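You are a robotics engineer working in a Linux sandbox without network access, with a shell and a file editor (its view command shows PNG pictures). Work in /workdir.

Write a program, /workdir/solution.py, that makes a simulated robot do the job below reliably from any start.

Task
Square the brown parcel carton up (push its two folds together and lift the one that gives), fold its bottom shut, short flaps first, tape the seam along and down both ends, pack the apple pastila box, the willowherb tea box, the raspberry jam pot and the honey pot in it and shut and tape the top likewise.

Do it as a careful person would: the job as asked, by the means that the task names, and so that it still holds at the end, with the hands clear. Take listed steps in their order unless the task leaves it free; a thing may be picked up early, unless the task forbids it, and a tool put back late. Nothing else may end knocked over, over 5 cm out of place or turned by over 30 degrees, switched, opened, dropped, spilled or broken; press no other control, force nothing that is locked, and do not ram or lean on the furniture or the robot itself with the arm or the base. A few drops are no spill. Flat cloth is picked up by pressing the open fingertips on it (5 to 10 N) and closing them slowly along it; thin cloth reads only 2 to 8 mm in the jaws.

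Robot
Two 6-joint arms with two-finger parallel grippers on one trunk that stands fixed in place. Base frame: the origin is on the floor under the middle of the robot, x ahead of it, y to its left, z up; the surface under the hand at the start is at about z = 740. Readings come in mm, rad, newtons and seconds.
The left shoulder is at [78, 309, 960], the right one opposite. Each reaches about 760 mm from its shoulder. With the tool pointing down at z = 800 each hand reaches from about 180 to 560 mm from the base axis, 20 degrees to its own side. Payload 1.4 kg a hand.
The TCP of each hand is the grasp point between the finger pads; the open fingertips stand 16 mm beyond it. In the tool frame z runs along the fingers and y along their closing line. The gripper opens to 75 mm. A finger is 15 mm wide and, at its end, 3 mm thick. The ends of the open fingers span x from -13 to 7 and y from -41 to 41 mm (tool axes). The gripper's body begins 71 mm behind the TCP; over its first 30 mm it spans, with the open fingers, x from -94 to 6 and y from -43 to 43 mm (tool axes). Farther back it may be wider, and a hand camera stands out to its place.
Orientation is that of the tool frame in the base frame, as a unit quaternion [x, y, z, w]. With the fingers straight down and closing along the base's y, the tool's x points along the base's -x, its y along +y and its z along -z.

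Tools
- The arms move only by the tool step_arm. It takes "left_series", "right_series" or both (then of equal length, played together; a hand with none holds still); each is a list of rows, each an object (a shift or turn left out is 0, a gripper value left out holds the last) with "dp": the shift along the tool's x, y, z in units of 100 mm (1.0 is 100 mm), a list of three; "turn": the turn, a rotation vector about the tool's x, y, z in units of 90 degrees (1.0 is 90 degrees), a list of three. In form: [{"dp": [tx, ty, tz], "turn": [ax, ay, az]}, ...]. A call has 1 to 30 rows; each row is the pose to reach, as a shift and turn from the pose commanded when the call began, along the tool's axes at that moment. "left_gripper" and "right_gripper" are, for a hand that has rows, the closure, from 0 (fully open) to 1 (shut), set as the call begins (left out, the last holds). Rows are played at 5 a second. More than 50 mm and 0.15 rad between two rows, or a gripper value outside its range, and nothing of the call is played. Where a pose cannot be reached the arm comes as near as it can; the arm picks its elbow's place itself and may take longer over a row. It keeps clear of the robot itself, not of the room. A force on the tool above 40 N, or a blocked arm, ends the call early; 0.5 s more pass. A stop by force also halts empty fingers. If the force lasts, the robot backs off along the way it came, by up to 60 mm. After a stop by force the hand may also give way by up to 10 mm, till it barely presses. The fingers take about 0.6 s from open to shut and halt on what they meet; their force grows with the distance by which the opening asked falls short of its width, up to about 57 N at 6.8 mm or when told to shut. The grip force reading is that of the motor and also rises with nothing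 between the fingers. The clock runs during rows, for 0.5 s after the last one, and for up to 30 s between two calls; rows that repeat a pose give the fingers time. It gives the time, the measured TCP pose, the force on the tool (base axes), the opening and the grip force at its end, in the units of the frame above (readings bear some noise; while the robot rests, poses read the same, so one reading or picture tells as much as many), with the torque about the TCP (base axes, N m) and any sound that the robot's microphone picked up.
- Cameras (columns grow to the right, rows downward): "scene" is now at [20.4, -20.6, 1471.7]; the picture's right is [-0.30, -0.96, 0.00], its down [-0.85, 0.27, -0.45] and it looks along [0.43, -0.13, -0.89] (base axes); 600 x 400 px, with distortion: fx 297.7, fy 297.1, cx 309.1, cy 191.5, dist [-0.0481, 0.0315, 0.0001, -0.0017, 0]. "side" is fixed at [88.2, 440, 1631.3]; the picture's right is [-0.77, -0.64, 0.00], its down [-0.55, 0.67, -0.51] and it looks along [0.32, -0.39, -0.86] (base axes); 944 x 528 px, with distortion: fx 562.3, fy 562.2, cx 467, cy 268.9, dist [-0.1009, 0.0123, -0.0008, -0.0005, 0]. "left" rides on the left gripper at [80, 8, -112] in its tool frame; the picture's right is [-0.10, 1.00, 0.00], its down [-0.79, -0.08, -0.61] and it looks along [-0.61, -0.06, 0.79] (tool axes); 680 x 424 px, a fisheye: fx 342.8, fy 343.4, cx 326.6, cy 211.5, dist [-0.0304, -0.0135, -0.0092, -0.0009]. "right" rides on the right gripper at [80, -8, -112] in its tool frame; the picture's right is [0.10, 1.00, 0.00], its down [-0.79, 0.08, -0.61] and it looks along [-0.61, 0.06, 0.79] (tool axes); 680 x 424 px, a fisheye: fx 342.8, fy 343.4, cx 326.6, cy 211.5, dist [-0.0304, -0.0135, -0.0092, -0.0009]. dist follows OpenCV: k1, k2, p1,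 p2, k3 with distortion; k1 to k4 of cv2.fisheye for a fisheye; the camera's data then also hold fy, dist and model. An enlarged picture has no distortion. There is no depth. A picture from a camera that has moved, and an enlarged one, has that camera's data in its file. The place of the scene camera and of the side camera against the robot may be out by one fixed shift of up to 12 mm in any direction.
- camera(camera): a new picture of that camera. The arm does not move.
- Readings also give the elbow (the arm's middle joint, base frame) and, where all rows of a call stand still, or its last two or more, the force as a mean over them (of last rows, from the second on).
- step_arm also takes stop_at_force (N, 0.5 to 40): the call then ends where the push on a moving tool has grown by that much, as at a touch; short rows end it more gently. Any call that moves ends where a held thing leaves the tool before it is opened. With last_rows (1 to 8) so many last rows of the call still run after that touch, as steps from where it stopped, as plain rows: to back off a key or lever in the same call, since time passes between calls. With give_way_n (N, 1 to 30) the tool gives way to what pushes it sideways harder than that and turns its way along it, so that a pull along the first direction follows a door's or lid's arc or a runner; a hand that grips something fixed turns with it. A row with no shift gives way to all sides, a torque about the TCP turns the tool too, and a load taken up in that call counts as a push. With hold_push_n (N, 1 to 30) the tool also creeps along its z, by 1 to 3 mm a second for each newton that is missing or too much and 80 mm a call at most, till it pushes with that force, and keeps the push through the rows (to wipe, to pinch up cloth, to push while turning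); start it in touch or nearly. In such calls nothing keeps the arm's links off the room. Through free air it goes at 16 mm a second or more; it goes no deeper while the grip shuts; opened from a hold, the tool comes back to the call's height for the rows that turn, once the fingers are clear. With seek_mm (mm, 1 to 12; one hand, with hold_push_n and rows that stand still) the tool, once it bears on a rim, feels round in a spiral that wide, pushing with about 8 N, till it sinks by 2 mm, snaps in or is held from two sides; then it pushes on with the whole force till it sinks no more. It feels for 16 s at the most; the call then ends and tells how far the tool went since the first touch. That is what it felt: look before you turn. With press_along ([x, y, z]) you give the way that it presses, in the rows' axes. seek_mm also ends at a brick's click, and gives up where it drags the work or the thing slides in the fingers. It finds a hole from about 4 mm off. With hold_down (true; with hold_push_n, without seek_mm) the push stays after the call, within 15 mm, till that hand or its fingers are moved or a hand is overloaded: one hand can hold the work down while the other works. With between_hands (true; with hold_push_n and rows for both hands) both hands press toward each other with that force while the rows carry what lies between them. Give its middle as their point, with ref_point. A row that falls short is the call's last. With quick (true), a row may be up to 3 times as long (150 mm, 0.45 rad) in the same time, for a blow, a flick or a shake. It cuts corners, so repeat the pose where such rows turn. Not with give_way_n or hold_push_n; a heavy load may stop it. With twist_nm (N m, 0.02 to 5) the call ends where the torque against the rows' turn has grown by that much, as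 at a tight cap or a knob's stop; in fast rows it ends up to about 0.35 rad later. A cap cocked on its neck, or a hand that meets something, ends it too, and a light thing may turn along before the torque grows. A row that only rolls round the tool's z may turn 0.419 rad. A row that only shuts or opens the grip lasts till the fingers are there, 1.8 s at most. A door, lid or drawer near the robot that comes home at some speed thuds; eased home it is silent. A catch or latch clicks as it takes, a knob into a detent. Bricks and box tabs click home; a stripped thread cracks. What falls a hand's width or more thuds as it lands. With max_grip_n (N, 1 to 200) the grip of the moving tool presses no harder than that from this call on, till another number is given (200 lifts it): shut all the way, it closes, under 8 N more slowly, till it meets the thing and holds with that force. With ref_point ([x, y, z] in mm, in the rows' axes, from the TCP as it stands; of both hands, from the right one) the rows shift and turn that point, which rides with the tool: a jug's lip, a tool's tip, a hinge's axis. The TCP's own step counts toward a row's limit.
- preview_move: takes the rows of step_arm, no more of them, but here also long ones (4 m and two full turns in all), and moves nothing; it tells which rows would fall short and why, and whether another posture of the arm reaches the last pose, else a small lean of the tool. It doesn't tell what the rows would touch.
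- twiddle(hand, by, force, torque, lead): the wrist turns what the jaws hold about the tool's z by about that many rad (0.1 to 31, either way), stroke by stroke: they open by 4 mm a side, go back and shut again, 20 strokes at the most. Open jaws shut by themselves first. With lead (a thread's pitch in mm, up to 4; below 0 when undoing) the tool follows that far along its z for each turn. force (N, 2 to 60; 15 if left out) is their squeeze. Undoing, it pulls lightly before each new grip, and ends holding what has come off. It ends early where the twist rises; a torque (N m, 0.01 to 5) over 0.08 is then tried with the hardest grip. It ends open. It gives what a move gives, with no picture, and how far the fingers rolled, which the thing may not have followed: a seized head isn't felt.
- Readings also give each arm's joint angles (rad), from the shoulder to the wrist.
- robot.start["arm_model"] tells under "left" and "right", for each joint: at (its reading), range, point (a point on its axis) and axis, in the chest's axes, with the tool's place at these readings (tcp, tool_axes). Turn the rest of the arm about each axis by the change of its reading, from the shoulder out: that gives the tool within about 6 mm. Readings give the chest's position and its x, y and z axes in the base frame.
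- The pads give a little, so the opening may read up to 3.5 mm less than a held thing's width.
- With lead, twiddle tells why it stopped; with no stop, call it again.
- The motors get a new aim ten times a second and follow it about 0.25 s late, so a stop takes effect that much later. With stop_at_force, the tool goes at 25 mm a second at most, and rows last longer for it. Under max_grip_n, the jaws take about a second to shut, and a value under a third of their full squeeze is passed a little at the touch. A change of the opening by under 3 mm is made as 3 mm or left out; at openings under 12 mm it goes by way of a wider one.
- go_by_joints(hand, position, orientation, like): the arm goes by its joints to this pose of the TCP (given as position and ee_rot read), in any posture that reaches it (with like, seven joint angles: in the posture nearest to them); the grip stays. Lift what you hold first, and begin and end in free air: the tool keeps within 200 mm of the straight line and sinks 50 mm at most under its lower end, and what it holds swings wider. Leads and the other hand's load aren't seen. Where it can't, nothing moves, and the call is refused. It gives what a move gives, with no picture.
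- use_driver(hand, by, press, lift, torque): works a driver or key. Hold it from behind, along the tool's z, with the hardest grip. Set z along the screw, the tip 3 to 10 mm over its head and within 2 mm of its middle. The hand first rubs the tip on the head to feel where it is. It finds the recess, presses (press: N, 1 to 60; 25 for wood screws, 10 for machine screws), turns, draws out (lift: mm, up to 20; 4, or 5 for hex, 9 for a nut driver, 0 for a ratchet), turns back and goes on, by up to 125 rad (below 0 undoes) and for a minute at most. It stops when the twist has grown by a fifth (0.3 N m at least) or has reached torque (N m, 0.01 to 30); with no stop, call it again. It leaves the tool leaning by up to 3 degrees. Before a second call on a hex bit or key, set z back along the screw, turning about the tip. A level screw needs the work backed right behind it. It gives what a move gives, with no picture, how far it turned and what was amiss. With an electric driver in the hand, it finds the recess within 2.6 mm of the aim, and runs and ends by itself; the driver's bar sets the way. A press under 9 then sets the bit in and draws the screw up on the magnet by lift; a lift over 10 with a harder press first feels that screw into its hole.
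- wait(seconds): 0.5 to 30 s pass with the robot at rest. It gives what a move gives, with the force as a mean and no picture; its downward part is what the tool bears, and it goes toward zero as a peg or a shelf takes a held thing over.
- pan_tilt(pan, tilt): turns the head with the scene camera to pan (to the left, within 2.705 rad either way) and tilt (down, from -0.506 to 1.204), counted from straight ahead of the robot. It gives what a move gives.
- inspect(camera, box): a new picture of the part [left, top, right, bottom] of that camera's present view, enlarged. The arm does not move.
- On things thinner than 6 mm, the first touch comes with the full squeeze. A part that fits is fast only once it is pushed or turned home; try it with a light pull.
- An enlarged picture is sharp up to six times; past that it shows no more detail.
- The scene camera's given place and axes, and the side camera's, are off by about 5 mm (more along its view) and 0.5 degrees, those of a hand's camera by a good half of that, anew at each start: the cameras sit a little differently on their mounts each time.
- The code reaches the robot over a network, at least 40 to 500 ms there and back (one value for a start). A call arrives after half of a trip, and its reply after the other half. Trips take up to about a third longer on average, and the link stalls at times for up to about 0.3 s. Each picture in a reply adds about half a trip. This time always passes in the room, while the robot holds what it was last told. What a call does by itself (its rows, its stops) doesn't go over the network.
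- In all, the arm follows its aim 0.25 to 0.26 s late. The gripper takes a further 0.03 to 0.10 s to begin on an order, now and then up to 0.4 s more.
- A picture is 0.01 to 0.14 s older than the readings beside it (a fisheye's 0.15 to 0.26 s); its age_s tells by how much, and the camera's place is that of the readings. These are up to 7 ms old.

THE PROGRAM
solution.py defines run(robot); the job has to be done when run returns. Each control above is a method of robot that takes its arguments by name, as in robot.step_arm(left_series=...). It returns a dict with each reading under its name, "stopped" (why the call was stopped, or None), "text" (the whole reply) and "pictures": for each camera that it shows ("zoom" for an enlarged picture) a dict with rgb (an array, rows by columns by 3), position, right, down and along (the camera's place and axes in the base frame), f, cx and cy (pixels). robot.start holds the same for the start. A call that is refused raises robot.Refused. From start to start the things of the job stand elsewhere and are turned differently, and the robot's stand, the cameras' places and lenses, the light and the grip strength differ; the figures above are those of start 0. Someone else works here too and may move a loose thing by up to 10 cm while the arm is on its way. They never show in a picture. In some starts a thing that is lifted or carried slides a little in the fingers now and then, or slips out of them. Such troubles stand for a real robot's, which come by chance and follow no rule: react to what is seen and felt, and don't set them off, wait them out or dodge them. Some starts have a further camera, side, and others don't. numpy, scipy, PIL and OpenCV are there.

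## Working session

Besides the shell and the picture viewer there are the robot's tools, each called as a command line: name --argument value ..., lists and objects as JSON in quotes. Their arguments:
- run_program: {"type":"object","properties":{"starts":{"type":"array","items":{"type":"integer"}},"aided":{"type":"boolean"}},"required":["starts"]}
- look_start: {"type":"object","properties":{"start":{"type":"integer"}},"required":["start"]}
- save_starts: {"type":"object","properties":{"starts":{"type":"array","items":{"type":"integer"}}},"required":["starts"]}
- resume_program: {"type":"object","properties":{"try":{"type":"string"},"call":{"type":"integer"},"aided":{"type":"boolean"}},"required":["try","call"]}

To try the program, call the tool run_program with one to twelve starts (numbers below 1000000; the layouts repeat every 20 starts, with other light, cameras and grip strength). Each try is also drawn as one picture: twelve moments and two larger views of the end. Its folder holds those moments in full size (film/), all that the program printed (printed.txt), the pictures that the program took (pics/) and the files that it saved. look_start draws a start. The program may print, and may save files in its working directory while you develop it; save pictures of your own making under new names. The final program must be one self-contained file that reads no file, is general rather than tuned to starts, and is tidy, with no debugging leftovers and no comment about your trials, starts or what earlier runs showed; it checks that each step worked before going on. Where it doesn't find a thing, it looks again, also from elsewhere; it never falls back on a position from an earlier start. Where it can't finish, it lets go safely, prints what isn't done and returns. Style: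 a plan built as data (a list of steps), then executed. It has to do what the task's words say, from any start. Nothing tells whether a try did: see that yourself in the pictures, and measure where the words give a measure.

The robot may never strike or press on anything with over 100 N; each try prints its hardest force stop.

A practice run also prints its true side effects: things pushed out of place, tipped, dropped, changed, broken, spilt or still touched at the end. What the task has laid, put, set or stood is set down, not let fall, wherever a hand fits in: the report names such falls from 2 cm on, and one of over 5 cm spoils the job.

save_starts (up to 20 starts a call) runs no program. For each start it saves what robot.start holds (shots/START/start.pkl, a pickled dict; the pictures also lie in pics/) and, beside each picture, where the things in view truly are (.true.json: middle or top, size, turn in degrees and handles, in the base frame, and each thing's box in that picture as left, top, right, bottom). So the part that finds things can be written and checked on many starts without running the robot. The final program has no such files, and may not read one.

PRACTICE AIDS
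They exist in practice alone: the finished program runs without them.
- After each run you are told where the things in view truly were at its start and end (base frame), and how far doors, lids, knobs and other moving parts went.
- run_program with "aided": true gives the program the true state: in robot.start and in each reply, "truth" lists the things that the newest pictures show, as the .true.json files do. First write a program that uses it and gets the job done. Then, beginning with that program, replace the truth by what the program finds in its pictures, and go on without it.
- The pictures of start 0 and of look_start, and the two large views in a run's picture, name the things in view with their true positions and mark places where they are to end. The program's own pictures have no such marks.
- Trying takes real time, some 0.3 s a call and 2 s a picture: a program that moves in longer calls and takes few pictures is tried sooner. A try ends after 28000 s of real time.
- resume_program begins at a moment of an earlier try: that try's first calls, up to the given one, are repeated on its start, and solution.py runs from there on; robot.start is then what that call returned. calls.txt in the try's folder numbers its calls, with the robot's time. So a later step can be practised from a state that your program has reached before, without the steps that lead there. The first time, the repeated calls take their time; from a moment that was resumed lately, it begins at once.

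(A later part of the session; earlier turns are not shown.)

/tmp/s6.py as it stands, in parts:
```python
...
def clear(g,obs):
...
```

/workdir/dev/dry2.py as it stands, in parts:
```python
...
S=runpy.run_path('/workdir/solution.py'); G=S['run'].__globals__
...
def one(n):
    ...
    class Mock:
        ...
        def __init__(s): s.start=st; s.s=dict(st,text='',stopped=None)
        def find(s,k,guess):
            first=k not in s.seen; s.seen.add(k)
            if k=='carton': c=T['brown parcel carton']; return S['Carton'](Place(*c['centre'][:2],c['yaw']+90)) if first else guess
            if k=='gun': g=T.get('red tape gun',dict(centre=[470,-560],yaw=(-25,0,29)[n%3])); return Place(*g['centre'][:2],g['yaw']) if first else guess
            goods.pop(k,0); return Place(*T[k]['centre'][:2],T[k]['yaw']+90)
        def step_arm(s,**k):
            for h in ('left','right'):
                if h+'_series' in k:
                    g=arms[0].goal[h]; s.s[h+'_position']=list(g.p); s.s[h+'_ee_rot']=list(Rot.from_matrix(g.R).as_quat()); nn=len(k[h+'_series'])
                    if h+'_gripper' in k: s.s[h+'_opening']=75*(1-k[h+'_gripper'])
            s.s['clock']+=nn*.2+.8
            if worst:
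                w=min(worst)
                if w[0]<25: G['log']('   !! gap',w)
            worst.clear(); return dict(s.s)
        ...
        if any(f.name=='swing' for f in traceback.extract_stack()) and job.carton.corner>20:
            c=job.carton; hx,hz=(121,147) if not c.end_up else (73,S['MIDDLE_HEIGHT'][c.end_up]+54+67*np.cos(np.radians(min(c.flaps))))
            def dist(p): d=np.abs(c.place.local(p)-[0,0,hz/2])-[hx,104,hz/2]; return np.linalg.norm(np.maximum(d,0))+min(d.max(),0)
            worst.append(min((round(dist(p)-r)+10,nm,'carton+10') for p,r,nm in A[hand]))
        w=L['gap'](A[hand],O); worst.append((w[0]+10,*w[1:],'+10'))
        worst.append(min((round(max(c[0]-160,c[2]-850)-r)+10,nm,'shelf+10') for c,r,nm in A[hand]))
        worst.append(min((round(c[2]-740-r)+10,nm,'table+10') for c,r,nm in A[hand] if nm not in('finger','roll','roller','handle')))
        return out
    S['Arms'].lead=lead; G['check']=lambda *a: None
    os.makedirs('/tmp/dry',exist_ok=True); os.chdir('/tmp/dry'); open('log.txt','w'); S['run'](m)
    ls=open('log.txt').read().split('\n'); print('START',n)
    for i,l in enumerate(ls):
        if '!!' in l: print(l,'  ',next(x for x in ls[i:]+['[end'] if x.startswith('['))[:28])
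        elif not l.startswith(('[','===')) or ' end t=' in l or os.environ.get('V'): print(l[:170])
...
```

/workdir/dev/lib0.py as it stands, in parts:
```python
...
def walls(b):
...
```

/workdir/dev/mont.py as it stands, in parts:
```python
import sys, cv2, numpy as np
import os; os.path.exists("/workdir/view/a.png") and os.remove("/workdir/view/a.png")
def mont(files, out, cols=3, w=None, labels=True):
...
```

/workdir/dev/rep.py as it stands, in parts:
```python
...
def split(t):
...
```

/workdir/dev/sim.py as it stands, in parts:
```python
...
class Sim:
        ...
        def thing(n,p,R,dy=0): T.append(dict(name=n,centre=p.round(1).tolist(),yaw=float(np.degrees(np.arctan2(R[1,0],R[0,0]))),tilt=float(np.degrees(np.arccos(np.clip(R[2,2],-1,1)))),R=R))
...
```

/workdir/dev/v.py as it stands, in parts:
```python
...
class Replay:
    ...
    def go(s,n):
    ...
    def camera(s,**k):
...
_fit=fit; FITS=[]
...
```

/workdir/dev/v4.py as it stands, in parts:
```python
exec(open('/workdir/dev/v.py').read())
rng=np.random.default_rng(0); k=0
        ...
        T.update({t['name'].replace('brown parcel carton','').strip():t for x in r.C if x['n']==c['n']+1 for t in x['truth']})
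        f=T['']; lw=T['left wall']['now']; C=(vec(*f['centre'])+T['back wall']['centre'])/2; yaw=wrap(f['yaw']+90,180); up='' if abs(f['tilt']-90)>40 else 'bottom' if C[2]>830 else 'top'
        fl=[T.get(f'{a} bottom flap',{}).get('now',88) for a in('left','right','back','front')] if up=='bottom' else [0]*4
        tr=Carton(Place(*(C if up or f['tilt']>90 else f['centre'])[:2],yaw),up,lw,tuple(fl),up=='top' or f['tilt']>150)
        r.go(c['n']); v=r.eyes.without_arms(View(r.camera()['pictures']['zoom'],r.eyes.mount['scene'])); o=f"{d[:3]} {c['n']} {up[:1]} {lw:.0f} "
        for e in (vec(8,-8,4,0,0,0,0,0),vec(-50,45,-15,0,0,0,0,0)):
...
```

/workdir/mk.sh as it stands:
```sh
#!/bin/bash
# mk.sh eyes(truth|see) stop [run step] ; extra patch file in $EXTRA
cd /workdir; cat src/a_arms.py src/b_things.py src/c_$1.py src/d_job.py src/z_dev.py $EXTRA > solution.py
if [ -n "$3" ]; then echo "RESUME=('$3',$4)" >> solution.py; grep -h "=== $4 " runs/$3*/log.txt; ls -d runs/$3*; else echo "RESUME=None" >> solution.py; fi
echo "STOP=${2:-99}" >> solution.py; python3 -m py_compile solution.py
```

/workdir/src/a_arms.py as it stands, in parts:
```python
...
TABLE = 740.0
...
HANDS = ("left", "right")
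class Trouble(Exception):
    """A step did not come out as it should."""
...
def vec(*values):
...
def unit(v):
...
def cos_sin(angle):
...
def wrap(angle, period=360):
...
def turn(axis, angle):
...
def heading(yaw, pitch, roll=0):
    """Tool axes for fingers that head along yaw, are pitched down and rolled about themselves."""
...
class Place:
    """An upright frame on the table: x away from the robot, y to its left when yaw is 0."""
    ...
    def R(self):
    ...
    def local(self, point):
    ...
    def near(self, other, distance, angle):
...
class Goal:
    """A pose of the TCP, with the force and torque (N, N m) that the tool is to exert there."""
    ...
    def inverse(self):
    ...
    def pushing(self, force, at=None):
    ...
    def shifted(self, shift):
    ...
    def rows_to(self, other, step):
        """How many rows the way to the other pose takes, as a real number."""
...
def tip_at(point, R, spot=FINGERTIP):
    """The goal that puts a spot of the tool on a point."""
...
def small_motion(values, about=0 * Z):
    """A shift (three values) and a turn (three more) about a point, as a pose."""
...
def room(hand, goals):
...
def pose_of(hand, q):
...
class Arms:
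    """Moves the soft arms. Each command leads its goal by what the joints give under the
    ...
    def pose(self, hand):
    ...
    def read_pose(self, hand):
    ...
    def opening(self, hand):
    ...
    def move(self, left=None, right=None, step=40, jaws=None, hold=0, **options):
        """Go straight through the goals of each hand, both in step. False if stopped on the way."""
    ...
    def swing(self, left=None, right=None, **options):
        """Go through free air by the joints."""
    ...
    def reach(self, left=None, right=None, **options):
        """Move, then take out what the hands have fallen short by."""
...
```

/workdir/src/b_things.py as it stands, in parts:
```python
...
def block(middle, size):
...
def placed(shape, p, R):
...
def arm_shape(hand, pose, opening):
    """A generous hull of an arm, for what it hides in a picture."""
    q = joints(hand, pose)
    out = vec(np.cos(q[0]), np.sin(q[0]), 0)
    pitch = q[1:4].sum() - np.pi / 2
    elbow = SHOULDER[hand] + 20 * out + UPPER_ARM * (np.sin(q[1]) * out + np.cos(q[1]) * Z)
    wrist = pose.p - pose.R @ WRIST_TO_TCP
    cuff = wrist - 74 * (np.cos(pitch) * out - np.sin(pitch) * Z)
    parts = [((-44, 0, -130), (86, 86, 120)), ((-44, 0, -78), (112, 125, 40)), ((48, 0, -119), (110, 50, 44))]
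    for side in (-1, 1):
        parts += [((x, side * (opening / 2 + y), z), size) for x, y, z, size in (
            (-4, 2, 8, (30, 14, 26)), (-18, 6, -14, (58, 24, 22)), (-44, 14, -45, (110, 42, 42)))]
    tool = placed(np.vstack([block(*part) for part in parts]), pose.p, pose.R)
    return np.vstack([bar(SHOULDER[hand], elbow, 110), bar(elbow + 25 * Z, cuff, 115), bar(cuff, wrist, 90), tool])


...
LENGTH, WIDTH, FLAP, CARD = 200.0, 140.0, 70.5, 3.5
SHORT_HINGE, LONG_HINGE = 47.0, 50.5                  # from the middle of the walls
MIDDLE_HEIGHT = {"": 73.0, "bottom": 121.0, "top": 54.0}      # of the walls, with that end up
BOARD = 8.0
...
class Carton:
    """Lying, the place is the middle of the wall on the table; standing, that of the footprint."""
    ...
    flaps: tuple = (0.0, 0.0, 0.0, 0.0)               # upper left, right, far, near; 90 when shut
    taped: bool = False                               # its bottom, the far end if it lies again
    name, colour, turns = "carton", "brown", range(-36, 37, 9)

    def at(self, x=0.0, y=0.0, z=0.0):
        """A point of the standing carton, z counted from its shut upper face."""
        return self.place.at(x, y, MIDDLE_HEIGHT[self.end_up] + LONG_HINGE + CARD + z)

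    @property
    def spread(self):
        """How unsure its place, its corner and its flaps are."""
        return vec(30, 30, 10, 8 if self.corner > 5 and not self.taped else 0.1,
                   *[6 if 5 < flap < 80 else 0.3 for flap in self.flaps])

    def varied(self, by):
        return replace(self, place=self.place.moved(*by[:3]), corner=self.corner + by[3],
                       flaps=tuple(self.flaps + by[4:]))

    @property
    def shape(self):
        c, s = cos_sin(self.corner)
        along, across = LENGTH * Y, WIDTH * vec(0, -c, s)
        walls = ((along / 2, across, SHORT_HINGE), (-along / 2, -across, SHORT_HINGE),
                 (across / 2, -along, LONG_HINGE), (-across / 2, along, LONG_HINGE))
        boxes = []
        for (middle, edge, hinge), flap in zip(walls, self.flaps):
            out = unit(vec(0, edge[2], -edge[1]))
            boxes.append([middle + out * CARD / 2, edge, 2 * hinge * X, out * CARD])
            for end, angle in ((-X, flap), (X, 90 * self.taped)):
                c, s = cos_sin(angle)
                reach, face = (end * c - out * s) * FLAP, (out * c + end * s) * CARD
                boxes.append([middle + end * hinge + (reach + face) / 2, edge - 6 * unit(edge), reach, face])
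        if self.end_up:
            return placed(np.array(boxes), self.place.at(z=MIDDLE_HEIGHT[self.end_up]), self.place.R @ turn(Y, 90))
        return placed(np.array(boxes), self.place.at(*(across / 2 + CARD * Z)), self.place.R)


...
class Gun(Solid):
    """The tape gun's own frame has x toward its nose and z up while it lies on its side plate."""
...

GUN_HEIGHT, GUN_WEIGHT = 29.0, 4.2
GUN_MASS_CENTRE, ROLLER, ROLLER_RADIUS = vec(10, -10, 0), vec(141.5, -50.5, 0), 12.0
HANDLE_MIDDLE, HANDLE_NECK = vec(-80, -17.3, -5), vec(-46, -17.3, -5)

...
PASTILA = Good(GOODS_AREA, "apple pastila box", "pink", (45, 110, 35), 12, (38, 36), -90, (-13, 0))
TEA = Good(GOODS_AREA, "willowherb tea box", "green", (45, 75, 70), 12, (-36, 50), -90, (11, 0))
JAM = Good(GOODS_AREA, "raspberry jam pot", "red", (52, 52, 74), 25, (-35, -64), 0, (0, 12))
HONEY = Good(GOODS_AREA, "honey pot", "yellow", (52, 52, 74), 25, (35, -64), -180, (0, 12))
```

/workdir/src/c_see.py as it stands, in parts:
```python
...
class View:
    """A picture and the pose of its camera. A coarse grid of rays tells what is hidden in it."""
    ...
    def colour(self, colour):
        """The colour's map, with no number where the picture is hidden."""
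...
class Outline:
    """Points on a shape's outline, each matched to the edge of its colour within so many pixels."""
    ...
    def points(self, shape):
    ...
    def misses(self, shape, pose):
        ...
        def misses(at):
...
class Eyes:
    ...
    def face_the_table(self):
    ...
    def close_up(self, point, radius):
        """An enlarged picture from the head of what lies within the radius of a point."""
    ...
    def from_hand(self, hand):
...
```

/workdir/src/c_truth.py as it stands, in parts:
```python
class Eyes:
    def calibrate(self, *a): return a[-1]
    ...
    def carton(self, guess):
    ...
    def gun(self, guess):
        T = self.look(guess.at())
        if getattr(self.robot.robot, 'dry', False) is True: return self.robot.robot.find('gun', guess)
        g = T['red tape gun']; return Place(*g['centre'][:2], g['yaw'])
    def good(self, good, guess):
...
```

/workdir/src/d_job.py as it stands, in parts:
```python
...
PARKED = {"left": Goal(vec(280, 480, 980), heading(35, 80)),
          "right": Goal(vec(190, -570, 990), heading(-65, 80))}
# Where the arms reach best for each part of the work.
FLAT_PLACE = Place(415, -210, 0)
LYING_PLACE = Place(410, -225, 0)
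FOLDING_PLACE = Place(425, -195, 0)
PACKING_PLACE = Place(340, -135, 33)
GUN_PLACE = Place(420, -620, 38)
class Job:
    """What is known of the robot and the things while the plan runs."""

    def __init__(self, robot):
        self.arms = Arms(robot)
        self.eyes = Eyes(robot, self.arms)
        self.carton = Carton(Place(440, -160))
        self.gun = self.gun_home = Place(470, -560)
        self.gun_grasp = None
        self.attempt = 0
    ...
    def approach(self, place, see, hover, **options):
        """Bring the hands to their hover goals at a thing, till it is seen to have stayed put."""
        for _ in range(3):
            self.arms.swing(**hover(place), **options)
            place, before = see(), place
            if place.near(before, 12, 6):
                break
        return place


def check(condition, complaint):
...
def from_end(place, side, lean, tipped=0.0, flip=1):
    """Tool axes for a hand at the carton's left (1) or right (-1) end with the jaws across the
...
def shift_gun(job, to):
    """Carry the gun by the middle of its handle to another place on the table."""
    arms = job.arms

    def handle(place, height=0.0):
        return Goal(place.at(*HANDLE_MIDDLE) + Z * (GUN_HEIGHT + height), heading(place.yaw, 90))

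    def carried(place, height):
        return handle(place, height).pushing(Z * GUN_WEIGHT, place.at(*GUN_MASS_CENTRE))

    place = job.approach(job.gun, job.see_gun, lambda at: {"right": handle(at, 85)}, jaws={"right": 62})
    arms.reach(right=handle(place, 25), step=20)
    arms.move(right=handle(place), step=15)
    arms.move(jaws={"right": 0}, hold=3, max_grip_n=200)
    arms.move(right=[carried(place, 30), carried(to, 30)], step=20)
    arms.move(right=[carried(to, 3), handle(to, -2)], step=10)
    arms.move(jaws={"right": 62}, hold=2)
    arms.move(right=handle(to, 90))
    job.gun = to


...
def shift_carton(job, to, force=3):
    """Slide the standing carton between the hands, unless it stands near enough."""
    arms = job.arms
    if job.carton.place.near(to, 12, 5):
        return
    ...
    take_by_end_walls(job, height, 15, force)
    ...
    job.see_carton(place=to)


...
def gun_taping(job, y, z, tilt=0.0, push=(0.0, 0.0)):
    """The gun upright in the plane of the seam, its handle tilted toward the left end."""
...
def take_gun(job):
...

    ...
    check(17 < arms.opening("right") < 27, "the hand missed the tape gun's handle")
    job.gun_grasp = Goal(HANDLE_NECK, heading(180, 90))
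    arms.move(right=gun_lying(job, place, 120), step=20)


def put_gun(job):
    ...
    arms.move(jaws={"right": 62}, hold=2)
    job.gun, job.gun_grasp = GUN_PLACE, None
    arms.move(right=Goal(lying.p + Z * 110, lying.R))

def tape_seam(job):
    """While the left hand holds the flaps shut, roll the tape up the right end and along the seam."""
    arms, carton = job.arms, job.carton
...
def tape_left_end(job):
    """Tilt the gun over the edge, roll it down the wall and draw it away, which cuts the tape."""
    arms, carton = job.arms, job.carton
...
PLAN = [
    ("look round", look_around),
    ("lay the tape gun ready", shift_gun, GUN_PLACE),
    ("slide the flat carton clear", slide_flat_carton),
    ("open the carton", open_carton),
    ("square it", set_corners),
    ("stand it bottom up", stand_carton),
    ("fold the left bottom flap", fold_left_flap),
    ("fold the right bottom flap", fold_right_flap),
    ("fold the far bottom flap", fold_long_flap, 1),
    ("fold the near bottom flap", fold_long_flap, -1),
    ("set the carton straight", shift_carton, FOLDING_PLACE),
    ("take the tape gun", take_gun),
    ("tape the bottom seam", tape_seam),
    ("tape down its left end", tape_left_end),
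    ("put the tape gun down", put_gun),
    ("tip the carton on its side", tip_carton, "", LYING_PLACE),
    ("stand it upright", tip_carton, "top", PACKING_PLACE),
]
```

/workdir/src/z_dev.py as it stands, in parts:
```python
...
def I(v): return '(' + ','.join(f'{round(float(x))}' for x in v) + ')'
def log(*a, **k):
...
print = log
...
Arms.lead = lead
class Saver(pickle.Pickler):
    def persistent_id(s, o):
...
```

```bash
cd /workdir && cat > /tmp/s.py <<'E'
exec(open('/workdir/dev/v.py').read())
src=open('/workdir/dev/v2.py').read().split('\n')
for d in ['runs/058_start0']+glob.glob('runs/059_*'):
    exec('\n'.join(l.strip() for l in src[3:7])); O=[]
    things=[(4,c)]+[(5,replace(t,place=Place(*T[t.name]['centre'][:2],T[t.name]['yaw']+90))) for t in (TEA,PASTILA,JAM,HONEY)]+[(6,Gun(Place(*T['red tape gun']['centre'][:2],T['red tape gun']['yaw'])))]
    for n,t in things:
        r.go(n); v=View(r.camera()['pictures']['zoom']); S=t.shape; ps=lambda x: small_motion(x[:6],v.pose.p)@v.pose
        x=_fit([v],t.colour,lambda x:(S,[ps(x)]),vec(15,15,15,.7,.7,.7))[0]; O.append((Outline(v,ps(x),v.colour(t.colour),S,4),S,v))
    f=lambda x:[o.misses(S,small_motion(x[:6],v.pose.p)@v.pose)+x[6+i] for i,(o,S,v) in enumerate(O)]
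    from scipy import optimize
    x=optimize.least_squares(lambda x:np.concatenate([m*(.2 if i==0 else 1) for i,m in enumerate(f(x))]+[x[:6]/[10,10,10,.4,.4,.4]]),np.zeros(12),loss='soft_l1').x
    P=np.array([c.place.local(p) for p in O[0][0].points(O[0][1])]); m=f(x)[0]-x[6]
    print(d[-7:],x[:6],'grow px',x[6:],'carton L R near far',-vec(*[np.median(m[k]) for k in (P[:,1]>96,P[:,1]<-236,P[:,0]<-117,P[:,0]>117)]))
im=cv2.imread('runs/058_start0/v004_zoom.png'); cv2.imwrite('view/a.png',cv2.resize(im[110:310,150:460],None,fx=3,fy=3,interpolation=cv2.INTER_CUBIC))
E
python3 /tmp/s.py; sed -i "s/lw=T\['left wall'\]\['now'\]/lw=T.get('left wall',T.get('right wall',{'now':90}))['now']/; s/; T={}$/; T={'back wall':{'centre':[0,0,0]}}/" dev/v4.py; time python3 dev/v4.py
```

```text
_start0 [ 19.1 -11.8   0.6   0.5   0.8   0.7] grow px [ 0.5  0.2  0.4  0.1 -1.7 -0.1] carton L R near far [-0.2  2.8  0.2  0.1]
_start8 [ 5.  -7.2 10.7  0.2  1.   0.4] grow px [ 0.5  0.1  0.4  0.3 -0.5 -1.2] carton L R near far [ 1.2  0.8  0.9 -0.4]
start14 [19.9 12.3 -1.1 -0.1  0.9 -0.1] grow px [ 1.  -0.4 -0.  -0.8 -0.1 -0.8] carton L R near far [ 2.1 -0.7 -0.1 -0.2]
_start4 [16.4 -0.8  7.1  0.4  0.8 -0. ] grow px [-0.1 -0.2  0.4 -0.1  0.1 -0.9] carton L R near far [ 0.8 -0.6  0.1 -0.2]
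start17 [-3.9  3.2 -2.3 -0.7  0.6 -0.2] grow px [-0.1  0.3  0.8 -0.3  0.4 -1.3] carton L R near far [ 1.8 -0.7 -0.6 -0.4]
start19 [11.1  6.2 -7.4 -0.   0.9  0.1] grow px [ 0.6 -0.2  0.5  0.1 -0.9 -1.2] carton L R near far [ 2.1 -0.7 -0.3 -0.6]
0 048 6  90 NONE NONE 
1 048 21  2 [1 0 0 0 0 0 0 0] 0.7/1.00 NONE 
2 048 27  2 [2 2 0 0 0 0 0 0] 0.7/1.00 [2 2 0 0 0 0 0 0] 0.7/1.00 
3 048 30  2 [2 2 0 0 0 0 0 0] 0.8/1.00 [2 2 0 0 0 0 0 0] 0.8/1.00 
4 048 44  98 [2 0 0 0 0 0 0 0] 0.8/0.86 [2 0 0 0 1 0 0 0] 0.8/0.86 
5 048 54  92 [ 0 1 -1 0 0 0 0 0] 1.0/0.89 [ 0 1 -1 0 0 0 0 0] 1.0/0.88 
6 048 57  92 [ 0 1 -1 0 0 0 0 0] 1.0/0.88 [ 0 1 -1 0 0 0 0 0] 1.0/0.88 
7 048 67  92 [1 0 0 0 0 0 0 0] 1.0/0.89 [1 0 0 0 0 0 0 0] 1.0/0.89 
8 052 57  92 [ 0 1 -1 0 0 0 0 0] 0.6/0.88 [-1 -4 -3 4 0 0 0 0] 0.6/0.64 
9 052 69 b 88 [ 1 0 -1 -1 0 0 0 0] 1.0/0.86 [ 1 0 -1 -1 0 0 0 0] 1.0/0.85 
10 052 72 b 88 [ 1 0 -1 -1 0 0 0 0] 0.9/0.86 [ 2 0 -1 0 0 0 1 0] 0.9/0.85 
11 052 100 b 82 [ 1 1 0 -1 0 1 0 0] 0.7/0.89 [ 1 2 0 -1 0 0 0 0] 0.7/0.89 
12 052 112  92 [ 2 0 0 -4 0 0 0 0] 1.0/0.83 [ 2 0 -1 -4 0 0 0 0] 1.0/0.83 
13 055 73 b 88 [ 3 0 -1 0 0 0 0 0] 0.5/0.20 NONE 
14 055 81 b 87 [ 3 0 -1 0 6 0 0 0] 0.6/0.85 NONE 
15 055 91 b 87 [ 2 0 0 0 -6 6 1 0] 0.9/0.89 [ 1 0 0 -1 6 6 0 0] 0.9/0.90 
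16 055 106 b 88 [ 0 1 -1 -1 0 0 0 0] 1.0/0.90 [ 0 1 -1 -1 0 0 0 0] 1.0/0.91 
17 055 117 b 89 [2 0 0 0 0 0 1 0] 0.9/0.90 [2 0 0 0 0 0 2 1] 0.9/0.88 
18 056 120 b 89 [2 0 0 0 0 0 1 1] 1.0/0.90 [2 0 0 0 0 0 1 1] 1.0/0.90 
19 056 127 b 90 [2 0 0 0 0 0 2 1] 1.0/0.88 [2 0 0 0 0 0 2 1] 1.0/0.88 
20 056 156 b 90 [ 3 1 0 -2 0 0 0 0] 0.6/0.41 [ -8  5 -11  7  0  0  0  0] 0.5/0.42 
21 056 170 b 90 [ 0 0 0 -1 0 0 0 0] 1.0/0.84 [ 0 1 -1 -1 0 0 0 0] 1.0/0.85 
22 056 179 b 90 [ 0 0 0 -1 0 0 0 0] 1.0/0.85 [ 0 1 -1 -1 0 0 0 0] 1.0/0.85 
23 056 190  90 [1 2 0 0 0 1 0 0] 0.8/0.91 [1 2 0 0 0 1 0 0] 0.8/0.90 
24 056 194  90 [0 1 0 0 0 0 0 0] 1.0/0.95 [1 1 0 0 0 1 0 0] 1.0/0.95 
25 056 205 t 90 [1 0 0 0 0 0 0 0] 0.8/0.99 [1 0 0 0 0 0 0 0] 0.8/1.00 
real	0m8.646s
user	0m8.293s
sys	0m0.570s
```

```bash
cd /workdir && sed -i 's/boxes.append(\[middle + out \* CARD \/ 2, edge, /boxes.append([middle + out * CARD \/ 2, edge + 2 * unit(edge), /; s/edge - 6 \* unit(edge)/edge - 4 * unit(edge)/' src/b_things.py && python3 dev/mont.py view/a.png 3 520 view/f{1,13,14}.png && python3 dev/v1.py runs/058_start0 runs/059_start{17,19,4,8,14} | grep -E 'orange|cal' | cut -c1-150
```

```text
  cal [-0.2 -0.1 -0.3]1.00 scene [19.7 -0.3 -5.3  0.   0.5  0.2] fit [10  9  9 10  9  7  9  9  9  9 10  9  9 10 10 10  8] 3s
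  orange[-2.   1.3  1.1]0.75 pink[ 1.   0.3 -1. ]0.90 green[ 1.7 -1.1 -0.7]1.00 red[ 0.9 -0.   0. ]0.85 yellow[-0.2 -0.2  0. ]0.63  4s
  cal [ 1.5 -1.6 -0.1]1.00 scene [-7.1 -3.1  0.  -0.5  0.4 -0.1] fit [10  9 10 10 10  6 10 10  9 10 10  9  9  9 10 10  9] 3s
  orange[ 1.1 -2.7  0.8]0.81 pink[ 2.8 -0.6  0.6]0.98 green[ 4.4 -2.  -0. ]0.78 red[ 2.3 -1.   0. ]0.91 yellow[ 2.2 -1.1  0. ]0.74  4s
  cal [ 0.9 -1.2 -0.7]1.00 scene [  5.7   8.7 -10.9  -0.3   0.5  -0. ] fit [10  9  7  8  9  8  9  9  9  5  8 10 10  9 10  9 10] 3s
  orange[ 2.  -3.6  0.4]0.78 pink[ 0.2 -2.4  0.9]0.81 green[ 2.4 -3.2  0.2]1.00 red[-0.3 -2.3 -0. ]0.93 yellow[-0.5 -2.6 -0. ]0.77  4s
  cal [-0.4 -3.1  0.3]1.00 scene [ 8.3 -1.   3.   0.1  0.3  0.1] fit [10 10 10  9 10 10 10  9  6  9 10 10 10 10 10  9  9] 3s
  orange[ 2.2 -4.9  0.7]0.85 pink[-2.2 -3.6 -0.4]0.80 green[-0.7 -3.7 -1.3]1.00 red[-3.3 -3.9 -0. ]0.97 yellow[-3.6 -3.  -0. ]0.95  4s
  cal [-1.1 -1.6 -0.4]1.00 scene [ 3.6 -1.5  5.5 -0.3  0.7  0.2] fit [10  5  9  9 10 10  9  9  7 10  9 10 10  9 10 10 10] 2s
  orange[ 0.5 -1.8  0.5]0.75 pink[-1.4 -3.2  0.1]0.88 green[-0.4 -3.9  0.2]1.00 red[-0.7 -3.2 -0. ]0.89 yellow[-2.1 -2.7 -0. ]0.88  4s
  cal [-2.4 -2.1  0.2]1.00 scene [12.1 13.4 -5.5 -0.5  0.5  0. ] fit [10  9 10  9 10 10  9  9  3 10 10  8 10 10 10 10 10] 3s
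  orange[-1.5 -4.6  1.8]0.82 pink[-4.5 -3.7  0.1]1.00 green[-3.2 -3.   0.1]0.98 red[-6.2 -4.   0. ]0.82 yellow[-6.  -3.5  0. ]0.84  4s
```

View /workdir/view/a.png

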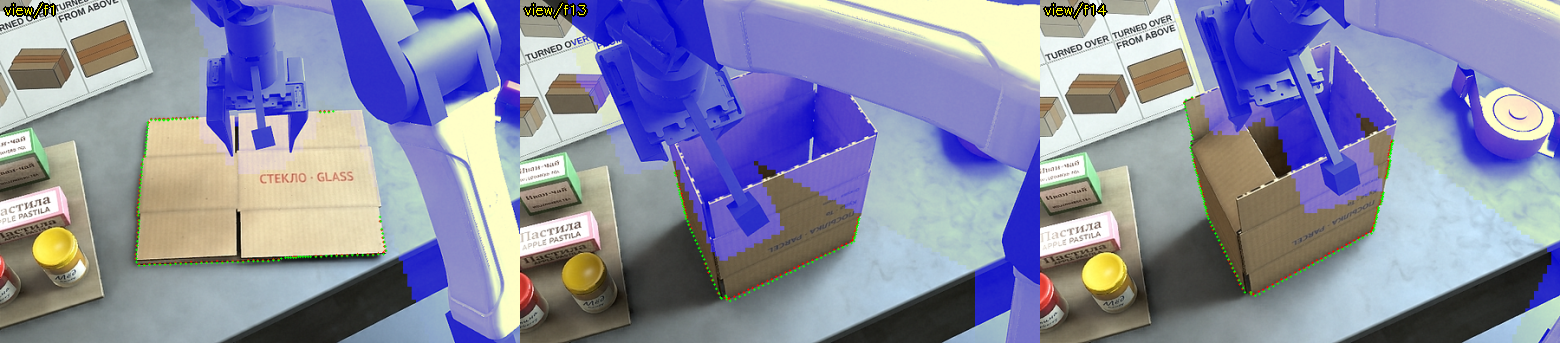

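```bash
cd /workdir && cat dev/rep.py && sed -i 's/bar(SHOULDER\[hand\], elbow, 110), bar(elbow + 25 \* Z, cuff, 115), bar(cuff, wrist, 90)/bar(SHOULDER[hand], elbow, 90), bar(elbow + 35 * Z, cuff, 95), bar(cuff, wrist, 80)/; s/((48, 0, -119), (110, 50, 44))/((48, 0, -119), (106, 44, 34))/' src/b_things.py && python3 - <<'E'
s=open('/workdir/src/d_job.py').read()
s=s.replace('''# Where the arms reach best''','''# Joint angles from which a hand's camera sees the flat carton.
SURVEY = {
    "left": [(-44, 50, 51, 38, 105, 97), (-71, 35, 77, 63, 46, 101), (-73, 25, 99, 46, 46, 91),
             (-49, 12, 114, -5, 96, 103), (-40, 49, 50, 52, 132, -38), (-42, 43, 68, 66, 102, -70),
             (-29, 30, 99, 44, 143, -89), (-30, 43, 83, 8, 146, -87)],
    "right": [(-10, 17, 99, 74, 66, -28), (-14, -1, 107, 55, 77, -105), (47, 44, 92, 75, 145, -95),
              (65, 1, 127, 38, 141, -72), (27, 17, 100, 74, 112, 69), (-33, 49, 67, 69, 38, 82),
              (-41, 31, 121, 59, 29, 94), (-58, 3, 142, 14, 25, 91)]}
# Where the arms reach best''')
s=s.replace("    job.gun = to\n","    job.gun = Gun(to)\n").replace("job.approach(job.gun,","job.approach(job.gun.place,")
s=s.replace("    job.gun, job.gun_grasp = GUN_PLACE, None\n","    job.gun, job.gun_grasp, job.eyes.in_hand[\"right\"] = Gun(GUN_PLACE), None, None\n")
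s=s.replace('''    job.gun_grasp = Goal(HANDLE_NECK, heading(180, 90))
''','''    job.gun_grasp = Goal(HANDLE_NECK, heading(180, 90))
    job.eyes.in_hand["right"] = placed(GUN_HULL, job.gun_grasp.inverse.p, job.gun_grasp.inverse.R)
''')
open('/workdir/src/d_job.py','w').write(s)
s=open('/workdir/src/b_things.py').read()
s=s.replace("GUN_HEIGHT, GUN_WEIGHT = 29.0, 4.2\n","GUN_HEIGHT, GUN_WEIGHT = 29.0, 4.2\nGUN_HULL = np.vstack([block((68, 0, 0), (190, 145, 74)), block((-90, -17, 0), (140, 40, 46))])\n")
open('/workdir/src/b_things.py','w').write(s)
E
python3 dev/rep.py src/d_job.py <<'E'
class Job:
    """What is known of the robot and the things while the plan runs."""

    def __init__(self, robot):
        self.arms = Arms(robot)
        self.eyes = Eyes(robot, self.arms)
        self.carton, self.gun = Carton(Place(440, -160)), Gun(Place(470, -560))
        self.gun_home = self.gun_grasp = None
        self.goods = {}
        self.attempt = 0

    def see(self, thing, hands_free=True):
        """Look for a thing from the head; failing that, with the arms away, and from the hands."""
        others = [good for good in self.goods.values() if good.name != thing.name]
        found = self.eyes.find(thing, 40, others=others) or self.eyes.find(thing, 170, others=others)
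        if found is None and hands_free:
            self.park(*HANDS)
            found = self.eyes.find(thing, 220, others=others)
            for hand in HANDS:
                if found is None:
                    self.arms.swing(**{hand: pose_of(hand, np.radians(SURVEY[hand][0])).shifted(Z * 70)}, hold=2)
                    found = self.eyes.find(thing, view=self.eyes.from_hand(hand))
                    self.park(hand)
        check(found or not hands_free, f"the {thing.name} is not seen as it should be")
        return found or thing

    def see_carton(self, hands_free=True, **expected):
        self.carton = self.see(replace(self.carton, **expected), hands_free)
        return self.carton.place

    def see_gun(self):
        self.gun = self.see(self.gun)
        return self.gun.place

    def see_good(self, good):
        self.goods[good.name] = self.see(self.goods.get(good.name, good))
        return self.goods[good.name].place

    def park(self, *hands):
        away = {hand: PARKED[hand] for hand in hands if self.arms.goal[hand].rows_to(PARKED[hand], 20) > 1}
        if away:
            self.arms.swing(**away)

    def approach(self, place, see, hover, **options):
        """Bring the hands to their hover goals at a thing, till it is seen to have stayed put."""
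        for _ in range(4):
            goals = hover(place)
            self.arms.swing(**goals, **options)
            place, before = see(), place
            if place.near(before, 12, 6):
                if any(self.arms.goal[hand].rows_to(goal, 20) > 1 for hand, goal in goals.items()):
                    self.arms.swing(**goals)
                return place
        raise Trouble("a thing does not stay where it is")


def look_around(job):
    """Find the things, and learn from the flat carton how hands and cameras truly stand."""
    arms, eyes = job.arms, job.eyes
    job.park(*HANDS)
    eyes.face_the_table()
    place, shots = job.see_carton(), []
    for hand in HANDS:
        for angles in SURVEY[hand]:
            arms.swing(**{hand: pose_of(hand, np.radians(angles))}, hold=2)
            shots.append((hand, arms.read_pose(hand), eyes.from_hand(hand)))
        job.park(hand)
    check(job.see_carton().near(place, 2, 1), "the carton was moved while it was measured")
    job.carton = eyes.calibrate(job.carton, eyes.close_up(place.at(0, -WIDTH / 2), 215), shots)
    job.gun_home = job.see_gun()


def by_end_walls(place, height, gap=0.0, force=0.0, x=0.0):
    """The shut fingertips of both hands on the end walls."""
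    return {hand: tip_at(place.at(x, side * (105 + gap), height),
                         place.R @ turn(X, -37 * side) @ heading(0, 62)).pushing(place.R @ Y * -side * force)
            for hand, side in zip(HANDS, (1, -1))}


def take_by_end_walls(job, height, force, x=0.0):
    over = MIDDLE_HEIGHT[job.carton.end_up] + 130
    place = job.approach(job.carton.place, job.see_carton, lambda at: by_end_walls(at, over, 40),
                         jaws={"left": 0, "right": 0})
    job.arms.reach(**by_end_walls(place, height, 16, x=x))
    job.arms.move(**by_end_walls(place, height, 0, 1, x), step=8)
    job.arms.move(**by_end_walls(place, height, 0, force, x), step=8)
    return place


def leave_end_walls(job, place, height):
    job.arms.move(**by_end_walls(place, height, 25), step=12)
    job.arms.move(**by_end_walls(place, 230, 50))


def shift_carton(job, to, force):
    """Slide the standing carton between the hands, unless it stands near enough."""
    height = MIDDLE_HEIGHT[job.carton.end_up] - 15
    for _ in range(3):
        if job.carton.place.near(to, 12, 5):
            return
        take_by_end_walls(job, height, force)
        job.arms.move(**by_end_walls(to, height + 3, 0, force), step=10)
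        leave_end_walls(job, to, height)
        job.see_carton(place=to)


def tip_carton(job):
    """Lift it between two fingertips near its front, so that it swings onto its side."""
    arms, off_middle = job.arms, 46
    place = take_by_end_walls(job, 112, 6, -off_middle)
    arms.move(**by_end_walls(place, 180, 0, 6, 10), step=8, hold=5)
    for height in (150, MIDDLE_HEIGHT[""] + off_middle - 6):
        arms.move(**by_end_walls(LYING_PLACE, height, 0, 6, -9), step=8)
    leave_end_walls(job, LYING_PLACE, height)
    job.see_carton(place=LYING_PLACE, end_up="", corner=90, flaps=(0, 0, 0, 0), taped=True)


def stand_carton(job, end_up, to):
    """Take it by the upper one of its near flaps and turn that end up."""
    arms = job.arms

    def on_flap(place, tilt, height=0.0, radius=48):
        c, s = cos_sin(tilt)
        along, across = LONG_HINGE + radius, WIDTH / 2 + CARD / 2
        point = place.at(across * s - along * c, 12,
                         (MIDDLE_HEIGHT[end_up] + along) * s + (MIDDLE_HEIGHT[""] + across) * c + height)
        return tip_at(point, from_end(place, 1, 66, min(90 - tilt, 72)))

    job.park("right")
    place = job.approach(job.carton.place, job.see_carton, lambda at: {"left": on_flap(at, 0, 100, 95)},
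                         jaws={"left": 50})
    arms.reach(left=on_flap(place, 0, 2, 92), step=20)
    arms.move(left=on_flap(place, 0, 2), step=12)
    arms.move(left=on_flap(place, 18, 15), jaws={"left": 22}, step=12)
    arms.move(jaws={"left": 0}, hold=2, max_grip_n=200)
    arms.move(left=[on_flap(place, 40, 17), on_flap(FOLDING_PLACE, 70, 22), on_flap(to, 90, 23)], step=15)
    standing = on_flap(to, 90, 1)
    arms.move(left=standing, step=8)
    arms.move(jaws={"left": 30}, hold=2)
    arms.move(left=[standing.shifted(to.R @ vec(0, 25, 50)), standing.shifted(vec(-30, 130, 80))], step=20)
    job.see_carton(place=to, end_up=end_up)


def press_roller(job, y, z, tilt, push):
    """Press the roller on the carton, and give by how much that surface is off."""
    way, off = unit(vec(*push)), 0.0
    for _ in range(3):
        aim = vec(y, z) + off * way
        job.arms.move(right=gun_taping(job, *aim, tilt, push), step=8)
        roller = (job.arms.pose("right") @ job.gun_grasp.inverse @ Goal(ROLLER, np.eye(3))).p
        beyond = ((job.carton.place.R.T @ (roller - job.carton.at()))[1:] - aim) @ way
        off += beyond
        if abs(beyond) < 4:
            return off * way.sum()
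    raise Trouble("the roller does not bear on the carton")


def tape_seam(job):
    """While the left hand holds the flaps shut, roll the tape up the right end and along the seam."""
    arms, gun = job.arms, partial(gun_taping, job)

    def holder(y, z, force=0.0):
        return tip_at(job.carton.at(0, y, z), from_end(job.carton.place, 1, 48)).pushing(-Z * force)

    arms.swing(left=holder(70, 85), right=gun(-260, 20), jaws={"left": 75})
    job.see_carton(False)
    arms.reach(left=holder(55, 65))
    arms.move(left=[holder(55, 35), holder(55, 20, 5), holder(55, 0, 12)], step=10)
    arms.move(left=holder(55, 0, 15), jaws={"left": 37}, hold=2)
    job.see_carton(False, flaps=(90, 90, 90, 90))
    arms.reach(right=gun(-135, -55), step=20)
    dy = press_roller(job, -116, -55, 0, (4.3, 0))
    arms.move(right=gun(dy - 116, -10, 0, (4.3, 0)), step=8)
    arms.move(right=[gun(dy - 118, -8), gun(dy - 118, 16), gun(dy - 95, 18)], step=8)
    dz = press_roller(job, dy - 92, 12, 0, (0, -4.5))
    arms.move(right=gun(dy - 45, dz + 12, 0, (0, -5)), step=8)
    arms.move(left=[holder(55, 10), holder(70, 70), holder(230, 70)], step=20)
    job.park("left")
    arms.move(right=gun(dy + 92, dz + 12, 0, (0, -5)), step=8)
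    arms.move(right=gun(dy + 92, dz + 20), step=8)


def tape_left_end(job):
    """Tilt the gun over the edge, roll it down the wall and draw it away, which cuts the tape."""
    arms, gun = job.arms, partial(gun_taping, job)

    def holder(y, z, pitch=52, force=0.0):
        return tip_at(job.carton.at(-5, y, z), heading(-52, pitch, -58)).pushing(-Z * force)

    high = tip_at(vec(500, 180, 1100), heading(-15, 30, -55))
    arms.move(right=[gun(100, 25, 45), gun(112, 22, 88), gun(128, 15, 88)], step=12)
    arms.reach(right=gun(128, -10, 88), step=10)
    arms.swing(left=high, jaws={"left": 37})
    arms.move(left=[holder(10, 170, 32), holder(10, 70, 45)])
    arms.move(left=[holder(15, 20), holder(15, 10, force=13)], step=15)
    dy = press_roller(job, 116, -10, 88, (-4.3, 0))
    arms.move(right=gun(dy + 116, -58, 88, (-4.3, 0)), step=8)
    arms.move(right=gun(dy + 124, -58, 88), step=8)
    arms.move(left=[holder(15, 20), holder(10, 70, 45), holder(10, 170, 32), high], step=25)
    job.park("left")
    arms.move(right=[gun(150, -35, 60), gun(180, 0, 30), gun(180, 50)], step=15)
    arms.move(right=gun(-150, 70))
    job.see_carton()


def holding(good, foot, yaw, lean, pitch=90.0):
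    """The left hand about a good that stands on its foot, both leaning toward x and y."""
    tilt = turn(Y, lean[0]) @ turn(X, -lean[1])
    return Goal(foot + tilt @ Z * good.grip_height, tilt @ heading(yaw, pitch))


def pick_good(job, good):
    """Grip it gently from above, with the hand as upright as the arm's reach allows."""
    arms = job.arms

    def grip(place, height=0.0):
        yaw = -20 if good.round else wrap(place.yaw, 180) - 90
        away = vec(*cos_sin(yaw + 90))
        goals = [holding(good, place.at(z=BOARD + height), yaw, away * lean) for lean in range(0, 40, 2)]
        return max(goals, key=lambda goal: min(room("left", [goal]), 0.1))

    job.park(*HANDS)
    place = job.approach(job.see_good(good), partial(job.see_good, good), lambda at: {"left": grip(at, 105)},
                         jaws={"left": good.size[0] + 18})
    arms.reach(left=grip(place, 38), step=20)
    arms.move(left=grip(place), step=12)
    arms.move(jaws={"left": 0}, hold=5, max_grip_n=good.squeeze)
    arms.move(left=grip(place, 100), step=15)
    check(abs(arms.opening("left") - good.size[0]) < 7, f"the {good.name} is not in the hand")


def pack_good(job, good):
    """Lower it into its corner of the carton, leaning so that the hand clears the flaps."""
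    arms, place = job.arms, job.see_carton(False)

    def slot(height, inward=0.0):
        foot = place.at(*vec(*good.slot) * (1 - inward), 2 * CARD + height)
        goals = [holding(good, foot, place.yaw + good.hand_yaw, place.R[:2, :2] @ good.lean + lean * vec(0.6, -0.8))
                 for lean in range(0, 40, 2)]
        return max(goals, key=lambda goal: min(room("left", [goal]), 0.08))

    arms.swing(left=holding(good, vec(370, 60, TABLE + 205), -45, (16, -13)))
    arms.swing(left=slot(195, 0.4))
    arms.reach(left=slot(185, 0.4))
    arms.move(left=[slot(150, 0.35), slot(120, 0.25), slot(90, 0.1), slot(50), slot(15), slot(-1)], step=12)
    check(abs(arms.opening("left") - good.size[0]) < 7, f"the {good.name} has slipped out of the hand")
    arms.move(jaws={"left": good.size[0] + 10}, hold=3)
    del job.goods[good.name]
    arms.move(left=[slot(40), slot(80, 0.2), slot(120, 0.4), slot(185, 0.4)], step=20)


PLAN = [
    ("look round", look_around),
    ("lay the tape gun ready", shift_gun, GUN_PLACE),
    ("slide the flat carton clear", slide_flat_carton),
    ("open the carton", open_carton),
    ("square it", set_corners),
    ("stand it bottom up", stand_carton, "bottom", FOLDING_PLACE),
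    ("fold the left bottom flap", fold_left_flap),
    ("fold the right bottom flap", fold_right_flap),
    ("fold the far bottom flap", fold_long_flap, 1),
    ("fold the near bottom flap", fold_long_flap, -1),
    ("set the carton straight", shift_carton, FOLDING_PLACE, 4),
    ("take the tape gun", take_gun),
    ("tape the bottom seam", tape_seam),
    ("tape down its left end", tape_left_end),
    ("put the tape gun down", put_gun),
    ("tip the carton on its side", tip_carton),
    ("stand it upright", stand_carton, "top", PACKING_PLACE),
    *[step for good in (PASTILA, HONEY, JAM, TEA)
      for step in (("pick up the " + good.name, pick_good, good), ("pack it", pack_good, good))],
    ("set the carton straight", shift_carton, FOLDING_PLACE, 12),
    ("fold the left top flap", fold_left_flap),
    ("fold the right top flap", fold_right_flap),
    ("fold the far top flap", fold_long_flap, 1),
    ("fold the near top flap", fold_long_flap, -1),
    ("set the carton straight", shift_carton, FOLDING_PLACE, 12),
    ("take the tape gun", take_gun),
    ("tape the top seam", tape_seam),
    ("tape down its left end", tape_left_end),
    ("put the tape gun down", put_gun),
]
E
python3 - <<'E'
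s=open('/workdir/src/b_things.py').read()
s=s.replace('''    @property
    def turns(self):''','''    @property
    def grip_height(self):
        return self.size[2] - 9

    @property
    def turns(self):''')
open('/workdir/src/b_things.py','w').write(s)
s=open('/workdir/src/z_dev.py').read()
s=s.replace("class Saver(",'''_find = Eyes.find
def find(self, thing, *a, **k):
    P = self.robot
    if getattr(P.robot, 'dry', False) is True: return P.robot.find(thing)
    FITS.clear(); f = _find(self, thing, *a, **k); q = ' '.join(f'{r[1][0]:.1f}/{r[2][0]:.2f}' for r in FITS)
    t = next((t for n, t in P.T.items() if n.endswith(thing.name)), None); o = ''
    if f and t:
        C = vec(*t['centre'])
        if thing.name == 'carton' and (f.end_up or f.taped): C = (C + P.T['brown parcel carton back wall']['centre']) / 2
        o = ' err' + I([f.place.x - C[0], f.place.y - C[1], wrap(f.place.yaw - t['yaw'], 90) * (len(f.turns) > 1)])
        if thing.name == 'carton': o += f' k{f.corner:.0f} f{I(f.flaps)}'
    log(f'[{P.n}] . see', thing.name, I((f.place.x, f.place.y, f.place.yaw)) + o if f else 'NONE', q); return f
Eyes.find = find; _fit = fit; FITS = []
def fit(*a, **k): FITS.append(_fit(*a, **k)); return FITS[-1]
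class Saver(''')
open('/workdir/src/z_dev.py','w').write(s)
s=open('/workdir/dev/dry2.py').read()
a=s.index("        def find(s,k,guess):"); b=s.index("        def step_arm")
s=s[:a]+'''        def find(s,t):
            k=t.name; first=k not in s.seen; s.seen.add(k); rp=S['replace']
            if k=='carton': c=T['brown parcel carton']; return rp(t,place=Place(*c['centre'][:2],c['yaw']+90)) if first else t
            if k=='tape gun': g=T.get('red tape gun',dict(centre=[470,-560],yaw=(-25,0,29)[n%3])); return rp(t,place=Place(*g['centre'][:2],g['yaw'])) if first else t
            import traceback
            if any(f.name=='pick_good' for f in traceback.extract_stack()): goods.pop(k,0)
            return rp(t,place=Place(*T[k]['centre'][:2],T[k]['yaw']+90))
'''+s[b:]
s=s.replace("G['check']=lambda *a: None","G['check']=lambda *a: None; E=S['Eyes']; E.face_the_table=E.close_up=E.from_hand=lambda *a,**k: None; E.calibrate=lambda s,c,*a: c")
open('/workdir/dev/dry2.py','w').write(s)
E
rm src/c_truth.py; ./mk.sh see 99 && python3 dev/dry2.py 2 | cut -c1-150
```

```text
"""rep.py FILE  < new text: replaces top-level defs/classes/assignments with the same names (append before PLAN if new)"""
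import sys,re
f=sys.argv[1]; s=open(f).read(); new=sys.stdin.read()
def split(t):
    idx=[m.start() for m in re.finditer(r'^(?:@dataclass\n)?(?:def |class |PLAN = )',t,re.M)]
    return t[:idx[0]],[t[a:b] for a,b in zip(idx,idx[1:]+[len(t)])]
name=lambda b: re.search(r'^(?:def |class )(\w+)|^(PLAN)',b,re.M).group(0)
head,old=split(s); _,blocks=split(new); last=None
for b in blocks:
    b=b.rstrip('\n')+'\n\n\n'; names=[name(o) for o in old]
    if name(b) in names: last=names.index(name(b)); old[last]=b
    else:
        last=last+1 if last is not None else names.index('PLAN') if 'PLAN' in names else len(old); old.insert(last,b)
for n in sys.argv[2:]: old=[o for o in old if name(o).split()[-1]!=n]
open(f,'w').write((head+''.join(o.rstrip('\n')+'\n\n\n' for o in old)).rstrip('\n')+'\n')
START 2
CRASH ^^^^^^
  File "/workdir/solution.py", line 794, in park
    self.arms.swing(**away)
    ~~~~~~~~~~~~~~~^^^^^^^^
  File "/workdir/solution.py", line 306, in swing
    if self.move(**ways, **options):
       ~~~~~~~~~^^^^^^^^^^^^^^^^^^^
  File "/workdir/solution.py", line 258, in move
    row = {hand: self.lead(hand, begin[hand].toward(end[hand], k / count)) for hand in ways}
                 ~~~~~~~~~^^^^^^^^^^^^^^^^^^^^^^^^^^^^^^^^^^^^^^^^^^^^^^^^
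  File "/workdir/dev/dry2.py", line 45, in lead
    if job.gun_grasp is None and job.carton.corner<20 and job.gun is not job.gun_home and np.linalg.norm(goal.p-job.gun.at())>150: O+=[(job.gun.at(35.
                                                                                                                ^^^^^^^^^^
AttributeError: 'Gun' object has no attribute 'at'
```

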